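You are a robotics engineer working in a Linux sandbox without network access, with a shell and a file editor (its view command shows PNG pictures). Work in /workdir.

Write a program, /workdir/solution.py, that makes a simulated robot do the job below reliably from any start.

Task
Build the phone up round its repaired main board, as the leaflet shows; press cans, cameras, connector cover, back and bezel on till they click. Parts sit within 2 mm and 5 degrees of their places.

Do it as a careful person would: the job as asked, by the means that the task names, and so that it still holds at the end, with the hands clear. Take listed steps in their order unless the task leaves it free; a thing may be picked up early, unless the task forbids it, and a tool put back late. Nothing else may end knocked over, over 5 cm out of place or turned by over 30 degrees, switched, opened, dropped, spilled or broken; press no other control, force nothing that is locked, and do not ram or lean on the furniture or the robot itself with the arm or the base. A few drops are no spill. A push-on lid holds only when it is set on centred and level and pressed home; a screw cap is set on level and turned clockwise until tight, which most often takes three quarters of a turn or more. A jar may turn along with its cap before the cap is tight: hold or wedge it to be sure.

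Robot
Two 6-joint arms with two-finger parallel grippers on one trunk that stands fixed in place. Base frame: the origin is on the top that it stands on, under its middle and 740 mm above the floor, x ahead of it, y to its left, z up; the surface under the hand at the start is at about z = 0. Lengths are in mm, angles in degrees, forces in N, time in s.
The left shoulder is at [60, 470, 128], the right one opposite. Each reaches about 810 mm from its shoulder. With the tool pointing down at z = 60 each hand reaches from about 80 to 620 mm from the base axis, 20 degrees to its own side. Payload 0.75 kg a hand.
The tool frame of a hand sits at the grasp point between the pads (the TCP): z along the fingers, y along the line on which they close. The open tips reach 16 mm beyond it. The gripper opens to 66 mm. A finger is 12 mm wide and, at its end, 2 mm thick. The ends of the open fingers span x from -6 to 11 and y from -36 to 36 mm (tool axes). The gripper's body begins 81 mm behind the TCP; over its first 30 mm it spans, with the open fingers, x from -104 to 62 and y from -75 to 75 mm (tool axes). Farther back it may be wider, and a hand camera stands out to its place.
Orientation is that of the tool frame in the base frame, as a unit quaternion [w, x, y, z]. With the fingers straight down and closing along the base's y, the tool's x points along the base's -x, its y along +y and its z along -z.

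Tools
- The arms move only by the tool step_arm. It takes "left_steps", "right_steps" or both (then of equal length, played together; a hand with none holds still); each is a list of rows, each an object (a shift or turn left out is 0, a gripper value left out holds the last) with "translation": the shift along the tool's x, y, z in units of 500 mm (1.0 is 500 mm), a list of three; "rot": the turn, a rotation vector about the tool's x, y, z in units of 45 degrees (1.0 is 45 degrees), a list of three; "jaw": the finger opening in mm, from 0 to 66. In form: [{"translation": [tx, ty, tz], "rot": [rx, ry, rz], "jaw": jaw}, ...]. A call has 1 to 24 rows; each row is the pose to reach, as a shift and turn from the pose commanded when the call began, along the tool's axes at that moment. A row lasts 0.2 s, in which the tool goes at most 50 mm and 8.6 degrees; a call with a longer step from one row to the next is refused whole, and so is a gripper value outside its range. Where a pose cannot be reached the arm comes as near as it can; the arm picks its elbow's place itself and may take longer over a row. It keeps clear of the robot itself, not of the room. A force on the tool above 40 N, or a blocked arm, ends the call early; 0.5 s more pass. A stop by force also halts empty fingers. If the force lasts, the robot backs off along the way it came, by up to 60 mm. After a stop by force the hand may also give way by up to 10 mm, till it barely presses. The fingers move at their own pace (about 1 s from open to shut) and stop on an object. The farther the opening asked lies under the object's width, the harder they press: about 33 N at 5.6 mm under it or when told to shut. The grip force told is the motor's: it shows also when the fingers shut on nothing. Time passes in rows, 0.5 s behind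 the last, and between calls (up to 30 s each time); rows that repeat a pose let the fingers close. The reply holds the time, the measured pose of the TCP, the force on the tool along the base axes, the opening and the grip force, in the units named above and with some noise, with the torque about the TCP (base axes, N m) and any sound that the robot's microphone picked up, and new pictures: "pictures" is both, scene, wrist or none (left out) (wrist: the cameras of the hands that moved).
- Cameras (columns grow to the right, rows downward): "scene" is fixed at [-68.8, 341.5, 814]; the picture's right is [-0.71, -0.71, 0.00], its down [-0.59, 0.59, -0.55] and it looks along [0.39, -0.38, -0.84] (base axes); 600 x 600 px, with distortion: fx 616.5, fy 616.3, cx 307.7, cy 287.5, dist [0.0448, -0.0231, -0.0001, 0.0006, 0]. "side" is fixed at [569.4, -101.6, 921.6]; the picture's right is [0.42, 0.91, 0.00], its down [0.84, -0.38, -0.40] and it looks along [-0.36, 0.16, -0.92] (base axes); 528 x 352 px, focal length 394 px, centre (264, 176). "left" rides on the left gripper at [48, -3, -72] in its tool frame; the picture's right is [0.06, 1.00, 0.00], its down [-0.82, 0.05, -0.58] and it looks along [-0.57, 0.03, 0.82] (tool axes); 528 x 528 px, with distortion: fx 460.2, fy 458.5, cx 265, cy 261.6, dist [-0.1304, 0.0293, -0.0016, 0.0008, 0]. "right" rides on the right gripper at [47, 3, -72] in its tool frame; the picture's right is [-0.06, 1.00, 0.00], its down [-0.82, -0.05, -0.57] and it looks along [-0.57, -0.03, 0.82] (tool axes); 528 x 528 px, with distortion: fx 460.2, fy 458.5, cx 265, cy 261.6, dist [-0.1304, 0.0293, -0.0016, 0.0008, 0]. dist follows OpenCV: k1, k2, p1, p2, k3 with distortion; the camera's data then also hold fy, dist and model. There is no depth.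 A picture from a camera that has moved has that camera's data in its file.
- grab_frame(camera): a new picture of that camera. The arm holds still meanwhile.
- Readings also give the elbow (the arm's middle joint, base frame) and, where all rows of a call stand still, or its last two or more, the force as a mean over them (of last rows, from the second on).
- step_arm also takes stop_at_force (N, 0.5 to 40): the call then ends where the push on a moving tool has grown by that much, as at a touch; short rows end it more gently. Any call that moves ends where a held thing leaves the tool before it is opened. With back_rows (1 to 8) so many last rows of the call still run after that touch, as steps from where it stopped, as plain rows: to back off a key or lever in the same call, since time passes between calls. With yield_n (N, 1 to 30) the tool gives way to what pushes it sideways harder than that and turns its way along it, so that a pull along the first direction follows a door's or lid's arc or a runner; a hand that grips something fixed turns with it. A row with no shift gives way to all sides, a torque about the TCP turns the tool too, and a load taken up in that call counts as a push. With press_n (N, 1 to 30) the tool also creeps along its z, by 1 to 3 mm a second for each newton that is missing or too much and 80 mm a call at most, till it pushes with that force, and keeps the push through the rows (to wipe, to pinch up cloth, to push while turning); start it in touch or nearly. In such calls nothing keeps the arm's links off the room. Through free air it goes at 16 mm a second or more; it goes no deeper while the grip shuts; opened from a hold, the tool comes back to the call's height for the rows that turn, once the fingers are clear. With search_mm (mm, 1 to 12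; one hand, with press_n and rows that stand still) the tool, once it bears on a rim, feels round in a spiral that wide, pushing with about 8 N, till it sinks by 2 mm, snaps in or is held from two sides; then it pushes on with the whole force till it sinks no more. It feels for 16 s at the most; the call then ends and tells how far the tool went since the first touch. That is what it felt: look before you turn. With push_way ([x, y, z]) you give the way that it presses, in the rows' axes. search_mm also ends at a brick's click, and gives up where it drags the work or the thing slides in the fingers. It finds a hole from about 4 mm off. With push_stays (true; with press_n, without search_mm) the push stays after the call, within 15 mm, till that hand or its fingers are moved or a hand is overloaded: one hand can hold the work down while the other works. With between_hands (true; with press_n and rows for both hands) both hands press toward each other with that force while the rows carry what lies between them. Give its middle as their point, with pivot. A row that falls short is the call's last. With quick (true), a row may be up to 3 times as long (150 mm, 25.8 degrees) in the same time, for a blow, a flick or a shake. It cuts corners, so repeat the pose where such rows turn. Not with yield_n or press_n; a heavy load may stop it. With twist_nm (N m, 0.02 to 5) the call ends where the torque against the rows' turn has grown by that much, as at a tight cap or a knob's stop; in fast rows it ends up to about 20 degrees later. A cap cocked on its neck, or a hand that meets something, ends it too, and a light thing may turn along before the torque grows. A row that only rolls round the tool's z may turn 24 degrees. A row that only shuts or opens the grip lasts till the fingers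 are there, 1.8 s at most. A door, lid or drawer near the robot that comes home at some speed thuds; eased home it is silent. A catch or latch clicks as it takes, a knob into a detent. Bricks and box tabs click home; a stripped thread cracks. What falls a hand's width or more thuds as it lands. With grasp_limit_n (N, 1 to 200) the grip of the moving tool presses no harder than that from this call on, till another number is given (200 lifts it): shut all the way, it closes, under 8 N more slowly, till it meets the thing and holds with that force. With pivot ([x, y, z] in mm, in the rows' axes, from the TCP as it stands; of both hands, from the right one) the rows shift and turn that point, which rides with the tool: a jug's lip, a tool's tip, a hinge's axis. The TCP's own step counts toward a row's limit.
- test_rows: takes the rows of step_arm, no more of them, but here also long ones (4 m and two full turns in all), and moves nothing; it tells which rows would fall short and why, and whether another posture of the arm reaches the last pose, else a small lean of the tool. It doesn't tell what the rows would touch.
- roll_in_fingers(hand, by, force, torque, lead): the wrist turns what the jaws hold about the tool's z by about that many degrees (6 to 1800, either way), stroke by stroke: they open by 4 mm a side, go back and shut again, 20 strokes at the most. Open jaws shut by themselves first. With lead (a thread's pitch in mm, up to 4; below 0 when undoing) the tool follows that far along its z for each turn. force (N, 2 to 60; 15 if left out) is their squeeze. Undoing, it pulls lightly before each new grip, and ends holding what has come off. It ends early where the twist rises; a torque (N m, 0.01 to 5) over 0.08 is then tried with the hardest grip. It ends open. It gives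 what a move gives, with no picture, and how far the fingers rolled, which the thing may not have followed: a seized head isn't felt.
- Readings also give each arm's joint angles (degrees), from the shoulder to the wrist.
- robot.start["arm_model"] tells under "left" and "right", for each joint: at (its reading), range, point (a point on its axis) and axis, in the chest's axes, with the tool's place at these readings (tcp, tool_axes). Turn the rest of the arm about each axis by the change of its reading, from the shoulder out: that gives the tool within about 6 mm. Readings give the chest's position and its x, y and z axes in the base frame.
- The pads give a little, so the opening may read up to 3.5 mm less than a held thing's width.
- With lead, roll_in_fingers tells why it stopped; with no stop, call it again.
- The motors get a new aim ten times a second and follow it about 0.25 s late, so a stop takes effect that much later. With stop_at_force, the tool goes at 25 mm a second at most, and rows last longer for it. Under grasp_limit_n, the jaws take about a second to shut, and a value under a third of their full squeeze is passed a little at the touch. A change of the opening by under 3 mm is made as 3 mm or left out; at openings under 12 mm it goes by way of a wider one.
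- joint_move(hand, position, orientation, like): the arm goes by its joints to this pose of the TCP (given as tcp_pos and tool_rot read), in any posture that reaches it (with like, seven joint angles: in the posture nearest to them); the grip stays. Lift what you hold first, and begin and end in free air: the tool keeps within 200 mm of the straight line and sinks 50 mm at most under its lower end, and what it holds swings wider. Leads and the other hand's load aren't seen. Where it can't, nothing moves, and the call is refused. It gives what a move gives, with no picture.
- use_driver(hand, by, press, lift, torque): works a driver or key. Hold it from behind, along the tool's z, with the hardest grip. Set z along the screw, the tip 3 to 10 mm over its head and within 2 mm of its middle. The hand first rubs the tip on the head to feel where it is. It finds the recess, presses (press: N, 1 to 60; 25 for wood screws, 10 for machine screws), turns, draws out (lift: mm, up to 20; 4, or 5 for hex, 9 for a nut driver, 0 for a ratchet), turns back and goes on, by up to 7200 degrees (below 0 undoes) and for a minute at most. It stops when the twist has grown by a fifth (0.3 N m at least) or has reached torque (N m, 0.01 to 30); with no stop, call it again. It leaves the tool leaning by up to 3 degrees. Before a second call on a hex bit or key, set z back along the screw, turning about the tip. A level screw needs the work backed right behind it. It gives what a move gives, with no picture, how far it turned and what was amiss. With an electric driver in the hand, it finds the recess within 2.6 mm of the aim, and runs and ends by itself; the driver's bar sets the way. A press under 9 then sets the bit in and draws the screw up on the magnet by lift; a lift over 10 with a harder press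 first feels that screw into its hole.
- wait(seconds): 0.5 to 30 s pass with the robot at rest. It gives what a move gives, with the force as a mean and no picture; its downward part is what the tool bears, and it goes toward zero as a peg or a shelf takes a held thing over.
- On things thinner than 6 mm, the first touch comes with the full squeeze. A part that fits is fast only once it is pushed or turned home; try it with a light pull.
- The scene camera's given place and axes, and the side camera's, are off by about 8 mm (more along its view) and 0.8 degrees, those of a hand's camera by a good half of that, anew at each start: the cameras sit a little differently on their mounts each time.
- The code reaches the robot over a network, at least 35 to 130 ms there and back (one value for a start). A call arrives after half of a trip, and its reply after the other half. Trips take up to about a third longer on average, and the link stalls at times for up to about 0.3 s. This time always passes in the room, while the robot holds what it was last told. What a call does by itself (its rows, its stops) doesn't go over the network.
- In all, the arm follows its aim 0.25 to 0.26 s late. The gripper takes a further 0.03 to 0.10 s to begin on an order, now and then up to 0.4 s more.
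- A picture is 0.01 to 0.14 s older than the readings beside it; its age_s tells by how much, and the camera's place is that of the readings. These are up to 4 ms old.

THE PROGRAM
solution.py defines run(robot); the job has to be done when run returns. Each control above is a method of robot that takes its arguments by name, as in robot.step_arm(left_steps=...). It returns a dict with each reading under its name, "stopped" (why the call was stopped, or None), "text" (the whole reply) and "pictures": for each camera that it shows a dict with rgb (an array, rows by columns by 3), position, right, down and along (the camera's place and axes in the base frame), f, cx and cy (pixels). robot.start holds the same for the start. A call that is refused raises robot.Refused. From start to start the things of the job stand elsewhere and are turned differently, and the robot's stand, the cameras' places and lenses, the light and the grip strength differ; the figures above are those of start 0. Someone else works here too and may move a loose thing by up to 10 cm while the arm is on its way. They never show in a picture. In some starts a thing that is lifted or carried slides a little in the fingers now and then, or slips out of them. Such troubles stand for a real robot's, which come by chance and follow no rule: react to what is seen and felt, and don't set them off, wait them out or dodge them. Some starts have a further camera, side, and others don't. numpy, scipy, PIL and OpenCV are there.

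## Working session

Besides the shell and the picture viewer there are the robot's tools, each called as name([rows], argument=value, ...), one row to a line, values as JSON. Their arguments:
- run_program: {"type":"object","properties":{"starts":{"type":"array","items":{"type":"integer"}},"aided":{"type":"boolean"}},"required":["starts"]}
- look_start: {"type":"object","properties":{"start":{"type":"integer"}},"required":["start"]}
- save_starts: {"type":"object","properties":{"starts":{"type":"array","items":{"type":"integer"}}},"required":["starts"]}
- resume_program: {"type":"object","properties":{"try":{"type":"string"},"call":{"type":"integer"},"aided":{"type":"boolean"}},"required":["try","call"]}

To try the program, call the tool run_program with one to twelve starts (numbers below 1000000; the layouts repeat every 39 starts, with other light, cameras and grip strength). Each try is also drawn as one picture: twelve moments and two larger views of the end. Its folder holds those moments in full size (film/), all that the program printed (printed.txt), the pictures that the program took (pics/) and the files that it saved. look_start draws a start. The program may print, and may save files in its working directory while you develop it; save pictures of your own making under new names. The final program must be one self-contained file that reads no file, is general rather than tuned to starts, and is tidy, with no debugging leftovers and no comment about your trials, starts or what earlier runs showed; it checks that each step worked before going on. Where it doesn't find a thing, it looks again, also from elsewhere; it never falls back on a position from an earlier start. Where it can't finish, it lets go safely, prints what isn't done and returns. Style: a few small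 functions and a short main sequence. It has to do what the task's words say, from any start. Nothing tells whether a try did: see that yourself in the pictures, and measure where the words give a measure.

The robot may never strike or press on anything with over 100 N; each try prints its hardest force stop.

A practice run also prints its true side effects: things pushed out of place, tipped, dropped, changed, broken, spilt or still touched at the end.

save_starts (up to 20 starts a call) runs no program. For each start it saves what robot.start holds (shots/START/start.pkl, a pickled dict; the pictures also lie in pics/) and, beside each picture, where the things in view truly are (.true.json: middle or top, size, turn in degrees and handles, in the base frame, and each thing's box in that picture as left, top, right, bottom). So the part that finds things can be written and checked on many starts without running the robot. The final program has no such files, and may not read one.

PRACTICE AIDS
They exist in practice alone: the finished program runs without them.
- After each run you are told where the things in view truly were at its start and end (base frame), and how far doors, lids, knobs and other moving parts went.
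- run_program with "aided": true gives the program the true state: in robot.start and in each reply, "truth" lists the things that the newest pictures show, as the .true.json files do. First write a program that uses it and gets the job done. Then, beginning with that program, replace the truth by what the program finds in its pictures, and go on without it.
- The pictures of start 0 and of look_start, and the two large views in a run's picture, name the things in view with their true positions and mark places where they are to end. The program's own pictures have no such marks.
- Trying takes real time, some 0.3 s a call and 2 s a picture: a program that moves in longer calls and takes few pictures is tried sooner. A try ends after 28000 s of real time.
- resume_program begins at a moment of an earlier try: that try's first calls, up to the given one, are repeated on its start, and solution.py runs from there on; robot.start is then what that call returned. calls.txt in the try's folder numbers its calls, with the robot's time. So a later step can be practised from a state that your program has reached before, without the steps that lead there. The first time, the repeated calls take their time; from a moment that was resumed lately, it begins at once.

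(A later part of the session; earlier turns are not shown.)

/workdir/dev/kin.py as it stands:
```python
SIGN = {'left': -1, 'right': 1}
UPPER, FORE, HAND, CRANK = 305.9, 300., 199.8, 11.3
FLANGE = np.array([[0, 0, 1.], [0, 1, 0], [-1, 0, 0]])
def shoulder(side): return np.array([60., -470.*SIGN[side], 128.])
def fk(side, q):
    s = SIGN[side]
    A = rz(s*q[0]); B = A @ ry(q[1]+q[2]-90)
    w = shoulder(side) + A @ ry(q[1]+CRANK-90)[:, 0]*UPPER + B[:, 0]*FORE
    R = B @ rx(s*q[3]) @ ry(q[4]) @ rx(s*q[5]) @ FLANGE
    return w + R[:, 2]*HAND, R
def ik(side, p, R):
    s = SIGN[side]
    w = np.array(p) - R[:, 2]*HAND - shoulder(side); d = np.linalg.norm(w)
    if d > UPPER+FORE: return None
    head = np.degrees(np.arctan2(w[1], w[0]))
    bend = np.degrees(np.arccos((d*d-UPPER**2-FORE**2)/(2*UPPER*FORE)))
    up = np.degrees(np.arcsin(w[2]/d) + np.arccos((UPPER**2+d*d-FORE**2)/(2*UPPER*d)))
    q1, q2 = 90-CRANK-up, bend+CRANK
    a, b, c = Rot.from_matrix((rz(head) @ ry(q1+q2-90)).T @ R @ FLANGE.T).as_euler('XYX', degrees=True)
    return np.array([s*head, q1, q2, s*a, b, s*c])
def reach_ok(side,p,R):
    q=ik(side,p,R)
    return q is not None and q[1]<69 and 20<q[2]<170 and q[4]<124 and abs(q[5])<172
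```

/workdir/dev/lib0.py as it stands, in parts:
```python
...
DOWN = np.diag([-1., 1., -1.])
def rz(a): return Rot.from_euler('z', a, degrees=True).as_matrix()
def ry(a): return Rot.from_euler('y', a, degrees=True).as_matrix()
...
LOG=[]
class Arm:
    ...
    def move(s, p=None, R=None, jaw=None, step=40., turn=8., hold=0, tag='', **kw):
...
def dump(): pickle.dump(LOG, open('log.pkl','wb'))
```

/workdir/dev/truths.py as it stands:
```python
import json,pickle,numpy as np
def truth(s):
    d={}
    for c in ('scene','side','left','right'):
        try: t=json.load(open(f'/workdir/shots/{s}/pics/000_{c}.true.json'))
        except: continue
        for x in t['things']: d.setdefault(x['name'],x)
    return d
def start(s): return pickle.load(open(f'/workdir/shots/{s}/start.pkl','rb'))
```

run_program(starts=[1,2])

```text
start 1: the program ran to its end; ended at 70 s after 47 calls; force stops 0; side effects: none; picture: runs/009_start1/film.png
truly, at the start (base frame, mm): repaired main board middle [245.0, 223.0, 16.0], turned -103.0 degrees; phone earpiece middle [344.0, 116.0, 15.0], turned -103.0 degrees; coin motor middle [227.0, 145.0, 15.0], turned -103.0 degrees; loudspeaker box middle [416.0, 190.0, 16.0], turned -103.0 degrees; small charging board middle [401.0, 121.0, 15.0], turned -103.0 degrees; flat phone battery middle [242.0, -165.0, 15.0], turned -102.0 degrees; charging coil plate middle [320.0, -182.0, 13.0], turned -102.0 degrees; sim card carrier middle [406.0, -188.0, 15.0], turned -102.0 degrees; large shield can middle [310.0, 218.0, 14.0], turned -103.0 degrees; small shield can middle [300.0, 174.0, 14.0], turned -103.0 degrees; connector cover middle [290.0, 128.0, 14.0], turned -103.0 degrees; large camera middle [364.0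, 206.0, 15.0], turned -103.0 degrees; small camera middle [354.0, 163.0, 15.0], turned -103.0 degrees; teal phone back middle [271.0, -269.0, 14.0], turned -102.0 degrees; camera bezel middle [396.0, -259.0, 14.0], turned -102.0 degrees; open phone frame middle [308.0, 0.0, 27.0], turned -90.0 degrees
truly, at the end (base frame, mm): repaired main board middle [245.0, 223.0, 16.0], turned -103.0 degrees; phone earpiece middle [344.0, 116.0, 15.0], turned -103.0 degrees; coin motor middle [227.0, 145.0, 15.0], turned -103.0 degrees; loudspeaker box middle [416.0, 190.0, 16.0], turned -103.0 degrees; small charging board middle [401.0, 121.0, 15.0], turned -103.0 degrees; flat phone battery middle [242.0, -165.0, 15.0], turned -102.0 degrees; charging coil plate middle [320.0, -182.0, 13.0], turned -102.0 degrees; sim card carrier middle [406.0, -188.0, 15.0], turned -102.0 degrees; large shield can middle [310.0, 218.0, 14.0], turned -103.0 degrees; small shield can middle [300.0, 174.0, 14.0], turned -103.0 degrees; connector cover middle [290.0, 128.0, 14.0], turned -103.0 degrees; large camera middle [364.0, 206.0, 15.0], turned -103.0 degrees; small camera middle [354.0, 163.0, 15.0], turned -103.0 degrees; teal phone back middle [271.0, -269.0, 14.0], turned -102.0 degrees; camera bezel middle [396.0, -259.0, 14.0], turned -102.0 degrees; small parts board middle [320.0, 170.0, 7.0], turned -103.0 degrees

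start 2: the program ran to its end; ended at 73 s after 47 calls; force stops 0; side effects: none; picture: runs/009_start2/film.png
truly, at the start (base frame, mm): repaired main board middle [119.0, 145.0, 16.0], turned -68.0 degrees; phone earpiece middle [262.0, 113.0, 15.0], turned -68.0 degrees; coin motor middle [149.0, 71.0, 15.0], turned -68.0 degrees; loudspeaker box middle [280.0, 215.0, 16.0], turned -68.0 degrees; small charging board middle [306.0, 150.0, 15.0], turned -68.0 degrees; flat phone battery middle [258.0, -213.0, 15.0], turned -105.0 degrees; charging coil plate middle [335.0, -234.0, 13.0], turned -105.0 degrees; sim card carrier middle [420.0, -245.0, 15.0], turned -105.0 degrees; large shield can middle [176.0, 179.0, 14.0], turned -68.0 degrees; small shield can middle [193.0, 137.0, 14.0], turned -68.0 degrees; connector cover middle [211.0, 93.0, 14.0], turned -68.0 degrees; large camera middle [227.0, 199.0, 15.0], turned -68.0 degrees; small camera middle [244.0, 158.0, 15.0], turned -68.0 degrees; teal phone back middle [281.0, -318.0, 14.0], turned -105.0 degrees; camera bezel middle [406.0, -315.0, 14.0], turned -105.0 degrees; open phone frame middle [308.0, -50.0, 27.0], turned -90.0 degrees
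truly, at the end (base frame, mm): repaired main board middle [119.0, 145.0, 16.0], turned -68.0 degrees; phone earpiece middle [262.0, 113.0, 15.0], turned -68.0 degrees; coin motor middle [149.0, 71.0, 15.0], turned -68.0 degrees; loudspeaker box middle [280.0, 215.0, 16.0], turned -68.0 degrees; small charging board middle [306.0, 150.0, 15.0], turned -68.0 degrees; flat phone battery middle [258.0, -213.0, 15.0], turned -105.0 degrees; charging coil plate middle [335.0, -234.0, 13.0], turned -105.0 degrees; sim card carrier middle [420.0, -245.0, 15.0], turned -105.0 degrees; large shield can middle [176.0, 179.0, 14.0], turned -68.0 degrees; small shield can middle [193.0, 137.0, 14.0], turned -68.0 degrees; connector cover middle [211.0, 93.0, 14.0], turned -68.0 degrees; large camera middle [227.0, 199.0, 15.0], turned -68.0 degrees; small camera middle [244.0, 158.0, 15.0], turned -68.0 degrees; teal phone back middle [281.0, -318.0, 14.0], turned -105.0 degrees; camera bezel middle [406.0, -315.0, 14.0], turned -105.0 degrees; small parts board middle [211.0, 145.0, 7.0], turned -68.0 degrees
```

```bash
cd /workdir; ls runs; cat > dev/t.py <<'E'
exec(open('dev/lib0.py').read()); exec(open('dev/kin.py').read())
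import glob
L=pickle.load(open(glob.glob('runs/*_start2')[-1]+'/log.pkl','rb'))
np.set_printoptions(precision=1,suppress=True,linewidth=220)
J=[0,1,3,4,5,6]
for l in L:
    r=l['r']; print(l['tag'],r['clock'],np.array(r['left_tcp_pos'])-l['cp'],np.array(r['left_joint angles'])[J]-ik('left',l['cp'],l['cR']),r['left_force'])
E
python3 dev/t.py
```

```text
003_start1
004_start0
005_start1
006_start1
007_start1
008_start1
009_start1
009_start2
 3.6 [1.5 0.7 4.8] [-0.1 -0.5 -0.3 -0.5  0.2  0.6] [1.4, 0.3, 5.4]
w20 24.2 [0.5 1.  2.2] [ 0.  -0.2 -0.1 -0.6  0.1  0.5] [-1.3, 2.8, 1.7]
zero 25.0 [0.5 1.  2.1] [ 0.  -0.2 -0.1 -0.6  0.1  0.5] [-1.8, 2.5, 1.8]
zero 25.8 [0.5 1.  2.1] [ 0.  -0.2 -0.1 -0.6  0.1  0.5] [-0.9, 2.0, 1.4]
zero 26.6 [0.5 1.  2. ] [ 0.  -0.2 -0.1 -0.6  0.1  0.5] [-2.1, 1.7, 1.8]
zero 27.5 [0.5 1.  1.9] [ 0.  -0.2 -0.1 -0.6  0.1  0.5] [-0.2, 3.4, 2.2]
zero 28.3 [0.4 1.  1.9] [ 0.  -0.2 -0.1 -0.6  0.1  0.5] [-1.6, 1.4, 0.6]
zero 29.1 [0.4 1.  1.8] [ 0.  -0.2 -0.1 -0.6  0.1  0.5] [-1.8, 2.5, 1.8]
zero 29.9 [0.4 1.  1.8] [ 0.  -0.2 -0.1 -0.6  0.1  0.5] [-1.9, 2.4, 2.9]
zero 30.8 [0.4 1.  1.7] [ 0.  -0.2 -0.1 -0.6  0.1  0.5] [-1.9, 1.4, 0.9]
tiny 31.6 [0.3 1.  1.7] [ 0.1 -0.2 -0.  -0.6  0.1  0.5] [-1.6, 1.8, 0.9]
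tiny 32.4 [0.6 0.9 1.3] [ 0.1 -0.2 -0.1 -0.6  0.1  0.5] [-1.2, 1.6, 1.3]
tiny 33.2 [0.6 0.8 1.3] [ 0.1 -0.1 -0.  -0.6  0.1  0.5] [-3.5, 4.6, 1.1]
tiny 34.2 [0.6 0.7 1.3] [ 0.1 -0.1 -0.1 -0.6  0.1  0.5] [-3.4, 3.4, -0.1]
tiny 35.0 [0.6 0.7 1.2] [ 0.1 -0.1 -0.  -0.6  0.1  0.5] [-2.9, 4.1, 1.9]
tiny 35.9 [0.7 0.6 1.2] [ 0.1 -0.1 -0.1 -0.6  0.1  0.5] [-3.7, 4.2, 1.5]
tiny 36.7 [0.6 0.6 1.2] [ 0.1 -0.1 -0.  -0.6  0.1  0.5] [-3.3, 4.2, 0.6]
tiny 37.5 [0.8 0.6 1.2] [ 0.1 -0.1 -0.1 -0.6  0.1  0.5] [-2.4, 3.6, 1.6]
rotz 38.3 [0.8 0.6 1.1] [ 0.1 -0.1 -0.1 -0.6  0.1  0.6] [-1.5, 3.7, 1.1]
rotz 39.1 [0.6 0.5 1.5] [-0.1 -0.1 -0.1 -0.3  0.  -0.2] [-1.3, -0.7, 3.3]
rotz 39.9 [0.7 0.5 1.4] [-0.1 -0.1 -0.1 -0.2  0.   0.2] [-0.9, 0.2, 3.2]
rotz 40.8 [0.7 0.6 1.3] [-0.1 -0.1 -0.1 -0.2  0.  -0.2] [-0.2, -0.2, 2.8]
rotz 41.6 [0.7 0.6 1.3] [-0.1 -0.1 -0.1 -0.2  0.   0.2] [-1.9, 2.2, 2.3]
rotz 42.4 [0.7 0.6 1.2] [-0.1 -0.1 -0.1 -0.2  0.  -0.2] [-1.3, 2.9, 1.4]
rotz 43.2 [0.8 0.5 1.1] [-0.1 -0.  -0.1 -0.2 -0.1  0.2] [1.5, -1.6, 2.9]
rotz 44.0 [0.7 0.6 1. ] [-0.1 -0.  -0.1 -0.2 -0.1 -0.2] [1.5, -0.6, 2.7]
y1 44.8 [ 1.  -0.4  0.6] [ 0.   0.1 -0.2 -0.2 -0.1 -0.1] [0.8, -0.5, 3.5]
y1 45.6 [ 0.9 -1.3  0.5] [ 0.1  0.2 -0.4 -0.3 -0.   0.1] [0.8, -1.7, 1.5]
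y1 46.5 [ 0.9 -1.4 -0.2] [ 0.1  0.4 -0.4 -0.3  0.  -0. ] [4.3, -5.7, 3.5]
y1 47.3 [ 0.7 -0.8 -1.5] [ 0.1  0.5 -0.3 -0.2  0.  -0.1] [4.3, -6.2, 2.0]
y1 48.1 [ 0.3 -0.4 -3. ] [ 0.1  0.6 -0.2 -0.2 -0.  -0.1] [5.1, -7.3, 2.2]
y1 48.9 [ 0.  -0.2 -4.4] [ 0.1  0.8 -0.2 -0.3 -0.1 -0.1] [6.3, -9.3, 1.6]
hold4 50.5 [ 0.   0.1 -4.5] [ 0.1  0.7 -0.1 -0.2 -0.1 -0.1] [5.7, -7.4, 1.4]
hold4 52.1 [-0.1  0.3 -4.6] [ 0.1  0.7 -0.1 -0.2 -0.1 -0.1] [5.3, -6.9, -0.1]
hold4 53.7 [-0.1  0.3 -4.6] [ 0.1  0.7  0.  -0.2 -0.1 -0.2] [3.5, -6.5, 1.3]
hold4 55.4 [-0.2  0.5 -4.6] [ 0.1  0.7  0.  -0.2 -0.2 -0.2] [2.4, -5.0, -0.5]
hold4 57.0 [-0.2  0.6 -4.6] [-0.   0.7  0.  -0.2 -0.2 -0.2] [3.9, -4.6, -0.5]
hold4 58.6 [-0.2  0.7 -4.6] [-0.   0.6  0.1 -0.2 -0.2 -0.2] [3.4, -4.9, -0.3]
down 60.4 [ 1.1 -0.1  5.3] [-0.  -0.6 -0.1 -0.2  0.  -0.1] [1.1, -2.1, 5.7]
w1 62.0 [0.9 0.1 4.8] [-0.  -0.6 -0.  -0.2 -0.1 -0.1] [0.2, -0.7, 4.9]
w1 63.6 [0.8 0.1 4.4] [-0.  -0.5 -0.  -0.2 -0.1 -0.1] [0.6, 0.2, 5.4]
w1 65.2 [0.7 0.3 4. ] [-0.  -0.5  0.1 -0.2 -0.1 -0.1] [-0.3, 0.7, 4.8]
w1 66.8 [0.6 0.7 3.7] [-0.  -0.5  0.1 -0.2 -0.1 -0.1] [-1.0, 0.8, 4.7]
w1 68.4 [0.6 0.8 3.4] [-0.  -0.5  0.1 -0.2 -0.1 -0.1] [-2.7, 2.8, 2.6]
w1 70.0 [0.5 0.9 3.2] [-0.  -0.4  0.1 -0.2 -0.1 -0.1] [-1.5, 2.1, 1.9]
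w1 71.6 [0.4 0.8 3. ] [-0.  -0.4  0.1 -0.2 -0.1 -0.1] [-2.1, 2.8, 1.3]
w1 73.2 [0.3 0.8 2.8] [-0.  -0.4  0.1 -0.2 -0.1 -0.1] [-1.8, 2.9, 2.0]
```

```bash
cd /workdir; cat > dev/e3.py <<'E'
def run(robot):
    L, R = Arm(robot,'left'), Arm(robot,'right')
    L.cR=DOWN.copy()
    Rt=rz(-90)@ry(-15)@DOWN
    L.move([300,60,70],Rt,jaw=20,hold=3)
    r=robot.wait(seconds=25); LOG.append(dict(LOG[-1],r=r,tag='w20'))
    rng=np.random.default_rng(0)
    p0=L.cp.copy()
    for k in range(30): L.move(p0+[0.02*(-1)**k,0,0],tag='tiny',hold=2)
    for k in range(30): L.move(p0+rng.normal(0,0.3,3),tag='small',hold=2)
    for k in range(30): L.move(p0+rng.normal(0,1.0,3),tag='mid',hold=2)
    dump()
E
cat dev/lib0.py dev/kin.py dev/e3.py > solution.py; cat > dev/an.py <<'E'
exec(open('/workdir/dev/lib0.py').read()); exec(open('/workdir/dev/kin.py').read())
import glob
J=[0,1,3,4,5,6]
def jac(side,q):
    p,R=fk(side,q); C=[]
    for j in range(6):
        d=np.zeros(6); d[j]=0.01; p2,R2=fk(side,q+d)
        C.append(np.r_[p2-p,Rot.from_matrix(R2@R.T).as_rotvec(degrees=True)]/0.01)
    return np.array(C).T
def torque(side,r):
    q=np.array(r[side+'_joint angles'])[J]; Jm=jac(side,q)
    return Jm[:3].T@np.array(r[side+'_force'])*1e-3*57.3+Jm[3:].T@np.array(r[side+'_moment'])
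def last(s): return pickle.load(open(sorted(glob.glob(f'/workdir/runs/*_start{s}'))[-1]+'/log.pkl','rb'))
E
```

```text
(no output)
```

run_program(starts=[1])

```text
start 1: the program ran to its end; ended at 133 s after 92 calls; force stops 0; side effects: none; picture: runs/010_start1/film.png
truly, at the start (base frame, mm): repaired main board middle [245.0, 223.0, 16.0], turned -103.0 degrees; phone earpiece middle [344.0, 116.0, 15.0], turned -103.0 degrees; coin motor middle [227.0, 145.0, 15.0], turned -103.0 degrees; loudspeaker box middle [416.0, 190.0, 16.0], turned -103.0 degrees; small charging board middle [401.0, 121.0, 15.0], turned -103.0 degrees; flat phone battery middle [242.0, -165.0, 15.0], turned -102.0 degrees; charging coil plate middle [320.0, -182.0, 13.0], turned -102.0 degrees; sim card carrier middle [406.0, -188.0, 15.0], turned -102.0 degrees; large shield can middle [310.0, 218.0, 14.0], turned -103.0 degrees; small shield can middle [300.0, 174.0, 14.0], turned -103.0 degrees; connector cover middle [290.0, 128.0, 14.0], turned -103.0 degrees; large camera middle [364.0, 206.0, 15.0], turned -103.0 degrees; small camera middle [354.0, 163.0, 15.0], turned -103.0 degrees; teal phone back middle [271.0, -269.0, 14.0], turned -102.0 degrees; camera bezel middle [396.0, -259.0, 14.0], turned -102.0 degrees; open phone frame middle [308.0, 0.0, 27.0], turned -90.0 degrees
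truly, at the end (base frame, mm): repaired main board middle [245.0, 223.0, 16.0], turned -103.0 degrees; phone earpiece middle [344.0, 116.0, 15.0], turned -103.0 degrees; coin motor middle [227.0, 145.0, 15.0], turned -103.0 degrees; loudspeaker box middle [416.0, 190.0, 16.0], turned -103.0 degrees; small charging board middle [401.0, 121.0, 15.0], turned -103.0 degrees; flat phone battery middle [242.0, -165.0, 15.0], turned -102.0 degrees; charging coil plate middle [320.0, -182.0, 13.0], turned -102.0 degrees; sim card carrier middle [406.0, -188.0, 15.0], turned -102.0 degrees; large shield can middle [310.0, 218.0, 14.0], turned -103.0 degrees; small shield can middle [300.0, 174.0, 14.0], turned -103.0 degrees; connector cover middle [290.0, 128.0, 14.0], turned -103.0 degrees; large camera middle [364.0, 206.0, 15.0], turned -103.0 degrees; small camera middle [354.0, 163.0, 15.0], turned -103.0 degrees; teal phone back middle [271.0, -269.0, 14.0], turned -102.0 degrees; camera bezel middle [396.0, -259.0, 14.0], turned -102.0 degrees; open phone frame middle [308.0, 0.0, 27.0], turned -90.0 degrees
```

```bash
cd /workdir; cat > dev/t.py <<'E'
exec(open('dev/an.py').read())
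import matplotlib
E
python3 dev/t.py; cat > dev/t.py <<'E'
exec(open('dev/an.py').read())
np.set_printoptions(precision=2,suppress=True,linewidth=220)
L=last(1)
for l in L[1:20]+L[35:47]+L[65:75]:
    r=l['r']; print(l['tag'],(np.array(r['left_tcp_pos'])-L[0]['cp']).round(1),np.array(r['left_joint angles'])[J]-ik('left',l['cp'],l['cR']),torque('left',r))
L=pickle.load(open('runs/008_start1/log.pkl','rb'))
for j in range(6):
    ls=[l for l in L if l['tag']==f'j{j}']
    e=np.array([np.array(l['r']['left_joint angles'])[J][j]-ik('left',l['cp'],l['cR'])[j] for l in ls]); t=np.array([torque('left',l['r'])[j] for l in ls])
    print(j,np.polyfit(e,t,1),t)
E
python3 dev/t.py
```

```text
w20 [-1.1  1.2 -1.1] [ 0.12  0.26 -0.25 -0.29  0.59  0.3 ] [ 0.08 -0.83  0.17  0.06  0.5   0.03]
tiny [-1.2  1.2 -1.2] [ 0.12  0.26 -0.25 -0.29  0.58  0.3 ] [ 0.16 -0.13  0.78  0.01  0.63  0.01]
tiny [-1.2  1.1 -1.3] [ 0.11  0.26 -0.25 -0.29  0.59  0.3 ] [-0.14 -0.04  1.02 -0.11  0.74  0.02]
tiny [-1.2  1.1 -1.3] [ 0.12  0.26 -0.25 -0.29  0.58  0.3 ] [ 0.05 -0.08  0.51 -0.06  0.44 -0.01]
tiny [-1.2  1.1 -1.4] [ 0.11  0.26 -0.25 -0.29  0.59  0.3 ] [-0.01 -0.83  0.   -0.01  0.37  0.01]
tiny [-1.2  1.1 -1.5] [ 0.12  0.36 -0.25 -0.29  0.58  0.3 ] [-0.1  -0.42  0.37 -0.05  0.43  0.03]
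tiny [-1.2  1.1 -1.5] [ 0.11  0.36 -0.25 -0.29  0.59  0.3 ] [ 0.16 -0.8  -0.04  0.06  0.33  0.01]
tiny [-1.2  1.1 -1.6] [ 0.12  0.36 -0.25 -0.29  0.58  0.3 ] [-0.19 -0.53  0.45 -0.07  0.52  0.03]
tiny [-1.2  1.1 -1.6] [ 0.11  0.36 -0.25 -0.29  0.59  0.3 ] [-0.22 -0.28  0.1  -0.11  0.18 -0.  ]
tiny [-1.3  1.  -1.8] [ 0.12  0.36 -0.25 -0.29  0.58  0.3 ] [-0.3   0.06  0.95 -0.19  0.64  0.01]
tiny [-1.3  0.9 -1.9] [ 0.11  0.36 -0.25 -0.29  0.59  0.3 ] [-0.05 -0.5   0.12 -0.03  0.24 -0.02]
tiny [-1.4  0.9 -1.9] [ 0.12  0.36 -0.25 -0.29  0.58  0.3 ] [-0.01 -0.52  0.12  0.01  0.3   0.01]
tiny [-1.4  0.9 -2. ] [ 0.11  0.36 -0.25 -0.29  0.59  0.3 ] [-0.23 -0.28  0.56 -0.1   0.49  0.01]
tiny [-1.4  0.9 -2. ] [ 0.12  0.36 -0.25 -0.29  0.58  0.3 ] [-0.52 -0.27  0.41 -0.2   0.38 -0.  ]
tiny [-1.4  0.9 -2.1] [ 0.11  0.36 -0.25 -0.29  0.59  0.3 ] [ 0.29 -0.36  0.36  0.04  0.41 -0.03]
tiny [-1.4  0.9 -2.2] [ 0.12  0.36 -0.25 -0.29  0.58  0.3 ] [-0.35 -0.42  0.21 -0.13  0.27  0.01]
tiny [-1.4  0.9 -2.2] [ 0.11  0.36 -0.25 -0.29  0.59  0.3 ] [ 0.1  -0.24  0.3  -0.02  0.32 -0.04]
tiny [-1.4  0.9 -2.3] [ 0.12  0.36 -0.25 -0.29  0.58  0.3 ] [-0.13 -0.27  0.16 -0.02  0.22  0.04]
tiny [-1.4  0.9 -2.3] [ 0.11  0.46 -0.25 -0.29  0.59  0.3 ] [-0.15 -0.27  0.2  -0.07  0.2   0.03]
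small [-0.8  1.3 -2.9] [-0.04  0.47 -0.26 -0.18  0.6   0.04] [-0.08 -0.41 -1.19  0.05 -0.67 -0.01]
small [-0.9  1.7 -3.1] [-0.07  0.49 -0.37 -0.18  0.69  0.03] [-0.05 -0.71 -1.63  0.12 -0.87  0.02]
small [-1.   1.8 -3.2] [-0.02  0.45 -0.25 -0.18  0.61  0.06] [ 0.16 -0.54 -1.04  0.11 -0.51  0.01]
small [-1.   1.9 -3.3] [ 0.05  0.49 -0.2  -0.2   0.61  0.14] [ 0.3  -0.5  -1.38  0.23 -0.83  0.03]
small [-1.   1.9 -3.3] [ 0.05  0.4  -0.03 -0.19  0.53  0.12] [ 0.07  0.08  0.79 -0.05  0.34  0.01]
small [-1.   1.9 -3.3] [ 0.05  0.42 -0.13 -0.2   0.6   0.14] [ 0.01  0.15  0.57 -0.07  0.34 -0.04]
small [-1.   1.9 -3.3] [-0.02  0.47 -0.16 -0.18  0.59  0.05] [-0.5  -0.45 -1.02 -0.09 -0.59  0.01]
small [-1.1  2.  -3.3] [-0.02  0.47 -0.19 -0.18  0.61  0.06] [-0.25 -0.49 -1.12  0.02 -0.65  0.01]
small [-1.1  2.  -3.3] [ 0.04  0.46 -0.13 -0.19  0.56  0.12] [ 0.07  0.33  0.7  -0.04  0.23  0.02]
small [-1.1  2.  -3.3] [-0.01  0.49 -0.15 -0.18  0.66  0.06] [ 0.09  0.06  0.27 -0.    0.06  0.  ]
small [-1.   2.1 -3.3] [ 0.04  0.4   0.04 -0.18  0.55  0.09] [0.27 0.34 0.45 0.07 0.05 0.03]
small [-1.   2.1 -3.3] [ 0.08  0.46 -0.14 -0.2   0.66  0.16] [0.03 0.25 0.34 0.   0.05 0.01]
mid [-0.9  2.5 -3.5] [-0.2   0.74 -0.39 -0.15  0.66 -0.14] [-0.22 -0.07 -1.48 -0.03 -1.01 -0.03]
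mid [-0.9  2.4 -3.4] [-0.18  0.39  0.14 -0.13  0.48 -0.16] [ 0.46  1.54  3.08 -0.04  1.28  0.02]
mid [-0.9  2.3 -3.2] [-0.28  0.53 -0.13 -0.13  0.63 -0.24] [-0.57  1.03  1.33 -0.27  0.35 -0.02]
mid [-1.4  2.2 -3.4] [-0.2   0.68 -0.62 -0.17  0.97 -0.19] [-1.39 -1.81 -4.01 -0.21 -1.85 -0.03]
mid [-1.4  2.2 -3.5] [ 0.02  0.45 -0.1  -0.18  0.64 -0.01] [-0.01 -0.39 -0.92  0.01 -0.42 -0.02]
mid [-1.7  2.6 -3.4] [ 0.04  0.4   0.25 -0.15  0.55 -0.05] [ 0.62  2.15  4.99 -0.11  2.32  0.01]
mid [-1.1  2.7 -3.1] [ 0.06  0.6  -0.13 -0.2   0.7   0.12] [0.4  1.34 1.55 0.05 0.37 0.03]
mid [-1.   2.8 -3.1] [ 0.07  0.51 -0.21 -0.23  0.88  0.17] [ 0.4  -0.35 -1.27  0.2  -0.45  0.  ]
mid [-0.8  2.5 -3.2] [-0.25  0.51 -0.4  -0.17  1.   -0.15] [-0.75 -0.86 -1.53 -0.14 -0.45 -0.03]
mid [-1.   2.3 -3.3] [-0.22  0.58 -0.47 -0.18  0.9  -0.11] [-0.45 -1.36 -2.86 -0.   -1.14 -0.06]
0 [1.71 0.19] [ 0.37  0.32 -0.19  0.15 -0.18 -0.51  0.45  0.45  0.6   1.58  0.66  0.39  0.57  0.41  0.69  0.06  0.58  0.25 -0.49 -0.67 -0.3  -0.23 -0.62  0.77]
1 [ 0.83 -0.04] [ 1.49 -0.2   0.59 -0.51 -0.69 -0.2   2.46 -0.5   1.58  1.27  1.03  3.03  1.48 -0.58  1.43 -0.52  1.84  3.44 -0.02 -1.4   0.23 -1.74  0.21  3.28]
2 [8.11 0.27] [-5.13 -5.13 -4.51 -3.48 -5.44 -2.23  1.19  3.05  3.25  3.48  2.99  2.09  3.64  2.24  3.56  1.67  3.8   3.78 -4.9  -4.86 -5.05 -5.1  -3.48  3.73]
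3 [0.58 0.11] [-0.42  0.03  0.02 -0.15 -0.11 -0.25 -0.19  0.05  0.12  0.28  0.1   0.07 -0.02 -0.01  0.08  0.19  0.09  0.09 -0.11 -0.15  0.07 -0.12 -0.35  0.21]
4 [ 0.85 -0.42] [ 0.09 -0.32  0.28  0.34  2.16 -1.56  0.34 -0.49  0.89  0.5  -0.9  -0.84  0.81  0.76 -0.12 -1.29 -1.38  0.12 -0.87  0.25 -0.1  -0.97  0.67  1.71]
5 [0.1  0.01] [-0.03  0.01 -0.01 -0.03 -0.02 -0.06 -0.02  0.   -0.    0.09 -0.04 -0.    0.11  0.01  0.11 -0.01 -0.01  0.06 -0.05 -0.03 -0.02 -0.04 -0.04  0.08]Traceback (most recent call last):
  File "/workdir/dev/t.py", line 2, in <module>
    import matplotlib
ModuleNotFoundError: No module named 'matplotlib'
```

```bash
cd /workdir
cat > dev/cam.py <<'E'
import json,cv2,numpy as np
from scipy.spatial.transform import Rotation as Rot
K=np.array([[460.2,0,265],[0,458.5,261.6],[0,0,1]]); D=np.array([-0.1304,0.0293,-0.0016,0.0008,0])
def load(f):
    j=json.load(open(f[:-4]+'.json')); j['rgb']=cv2.imread(f)[:,:,::-1].copy(); return j
def campose(j):
    T=np.eye(4); T[:3,:3]=Rot.from_matrix(np.array([j['right'],j['down'],j['along']]).T).as_matrix(); T[:3,3]=j['position']; return T
def proj(T,P):
    Q=(P-T[:3,3])@T[:3,:3]
    return cv2.projectPoints(Q.reshape(-1,1,3),np.zeros(3),np.zeros(3),K,D)[0].reshape(-1,2)
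def ortho(img,T,x0,x1,y0,y1,z,s,grid=10):
    xs=np.arange(x0,x1,1/s); ys=np.arange(y1,y0,-1/s); X,Y=np.meshgrid(xs,ys)
    uv=proj(T,np.c_[X.ravel(),Y.ravel(),np.full(X.size,z)]).reshape(*X.shape,2).astype(np.float32)
    o=cv2.remap(img,uv[...,0],uv[...,1],cv2.INTER_CUBIC); o=np.clip(255*(o/255.)**0.7,0,255).astype(np.uint8)
    if grid:
        for x in range(int(np.ceil(x0/grid))*grid,int(x1)+1,grid):
            cv2.putText(o,str(x),(int((x-x0)*s)-8,12),0,0.4,(255,0,0),1)
            for y in range(int(np.ceil(y0/grid))*grid,int(y1)+1,grid): cv2.drawMarker(o,(int(round((x-x0)*s)),int(round((y1-y)*s))),(255,0,0),0,5)
        for y in range(int(np.ceil(y0/grid))*grid,int(y1)+1,grid): cv2.putText(o,str(y),(0,int((y1-y)*s)+4),0,0.4,(255,0,0),1)
    return o
E
cat > dev/t.py <<'E'
import sys; sys.path.insert(0,'dev')
from cam import *
from scipy.optimize import least_squares
import pickle
np.set_printoptions(precision=2,suppress=True,linewidth=200)
# montage coords (rotated 180)
off={'003':(0,0),'004':(528,0),'006':(1056,0),'007':(0,528),'009':(1056,528),'015':(1056,1056),'012':(528,1056),'011':(0,1056),'008':(528,528)}
obs={'003':dict(sTL=(196,155),sTR=(367,140),sBL=(205,497),sBR=(410,487),c1=(311,377),c2=(364,374),c3=(366,409),c4=(313,413),ring=(260,397),bBL=(265,499),bBR=(349,495),tTL=(246,136),tTR=(315,132)),
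'004':dict(sBL=(680,423),sBR=(969,400),c1=(828,241),c2=(909,236),c3=(912,286),c4=(831,293),ring=(752,273),bBL=(762,419),bBR=(888,409)),
'006':dict(sTL=(1218,89),sTR=(1450,65),c1=(1379,401),c2=(1455,395),c3=(1459,444),c4=(1383,451),ring=(1307,429),tTL=(1283,60),tTR=(1380,52)),
'007':dict(sBL=(119,946),sBR=(457,917),c1=(290,762),c2=(359,757),c3=(368,786),c4=(292,793),ring=(220,783),bBL=(216,878),bBR=(357,869)),
'009':dict(sBR=(1154,1002),sBL=(1192,765),c1=(1339,822),c4=(1284,825),ring=(1305,773),bBL=(1175,785),bBR=(1163,877)),
'015':dict(sBR=(1425,1224),sBL=(1465,1493),c1=(1285,1325),c4=(1338,1323),c2=(1282,1253),c3=(1334,1252),ring=(1316,1400),bBR=(1446,1280),bBL=(1459,1395)),
}
W=np.array([[0,1,0,308],[-1,0,0,0],[0,0,1,0],[0,0,0,1.]])
T0={k:np.linalg.inv(W)@campose(load(f'runs/007_start1/pics/{k}_right.png')) for k in off}
names=['c1','c2','c3','c4','ring','bBL','bBR','tTL','tTR']
init=dict(c1=(5,-34,28),c2=(28,-34,28),c3=(28,-49,28),c4=(5,-49,28),ring=(-17,-42,27),bBL=(-18,-82,28),bBR=(18,-82,28),tTL=(-18,82,28),tTR=(18,82,28))
ks=list(obs)
def unpack(x):
    P={n:x[2+3*i:5+3*i] for i,n in enumerate(names)}; a,b=x[:2]
    P.update(sTL=np.array([-a,b,11]),sTR=np.array([a,b,11]),sBL=np.array([-a,-b,11]),sBR=np.array([a,-b,11]))
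    Ts={}
    for i,k in enumerate(ks):
        d=x[2+3*len(names)+6*i:][:6]; T=T0[k].copy(); T[:3,:3]=Rot.from_rotvec(d[3:],degrees=True).as_matrix()@T[:3,:3]; T[:3,3]+=d[:3]; Ts[k]=T
    return P,Ts
def res(x):
    P,Ts=unpack(x); r=[]
    for k in ks:
        for n,uv in obs[k].items(): r+=list(proj(Ts[k],P[n][None])[0]-(527-(np.array(uv)-off[k])))
    d=x[2+3*len(names):].reshape(-1,6); return np.r_[r,(d-d.mean(0)).ravel()*0.1]
x=np.r_[45,88,np.ravel([init[n] for n in names]),np.zeros(6*len(ks))]
s=least_squares(res,x); P,Ts=unpack(s.x); print(np.std(s.fun),P); print(s.x[2+3*len(names):].reshape(-1,6))
pickle.dump(Ts,open('dev/Ts.pkl','wb'))
o=[ortho(load(f'runs/007_start1/pics/{k}_right.png')['rgb'],Ts[k],-56,56,-100,100,z,6) for k,z in (('003',32),('006',27))]
cv2.imwrite('dev/m.png',np.hstack(o)[:,:,::-1])
E
python3 dev/t.py
```

```text
0.8215619113937729 {'c1': array([  5.3 , -31.83,  30.3 ]), 'c2': array([ 26.23, -32.22,  30.12]), 'c3': array([ 26.  , -45.85,  28.99]), 'c4': array([  4.89, -45.83,  29.45]), 'ring': array([-15.22, -38.71,  29.52]), 'bBL': array([-15.51, -76.65,  28.53]), 'bBR': array([ 16.7 , -76.81,  27.82]), 'tTL': array([-16.32,  81.96,  20.68]), 'tTR': array([16.6 , 78.6 , 24.14]), 'sTL': array([-42.6 ,  79.71,  11.  ]), 'sTR': array([42.6 , 79.71, 11.  ]), 'sBL': array([-42.6 , -79.71,  11.  ]), 'sBR': array([ 42.6 , -79.71,  11.  ])}
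[[  4.8   -2.81  -6.68  -0.91   6.19  -0.27]
 [  2.31   3.31  -0.84  -2.26   6.21  -1.41]
 [  3.78  -3.29  -1.9   -0.92   5.97  -0.95]
 [  1.4  -12.29  -9.37   4.8    5.03   1.02]
 [ -7.97  -3.82  -2.18  -0.37   4.72  -1.24]
 [  4.58  -5.     6.04   0.47   5.77  -0.87]]
```

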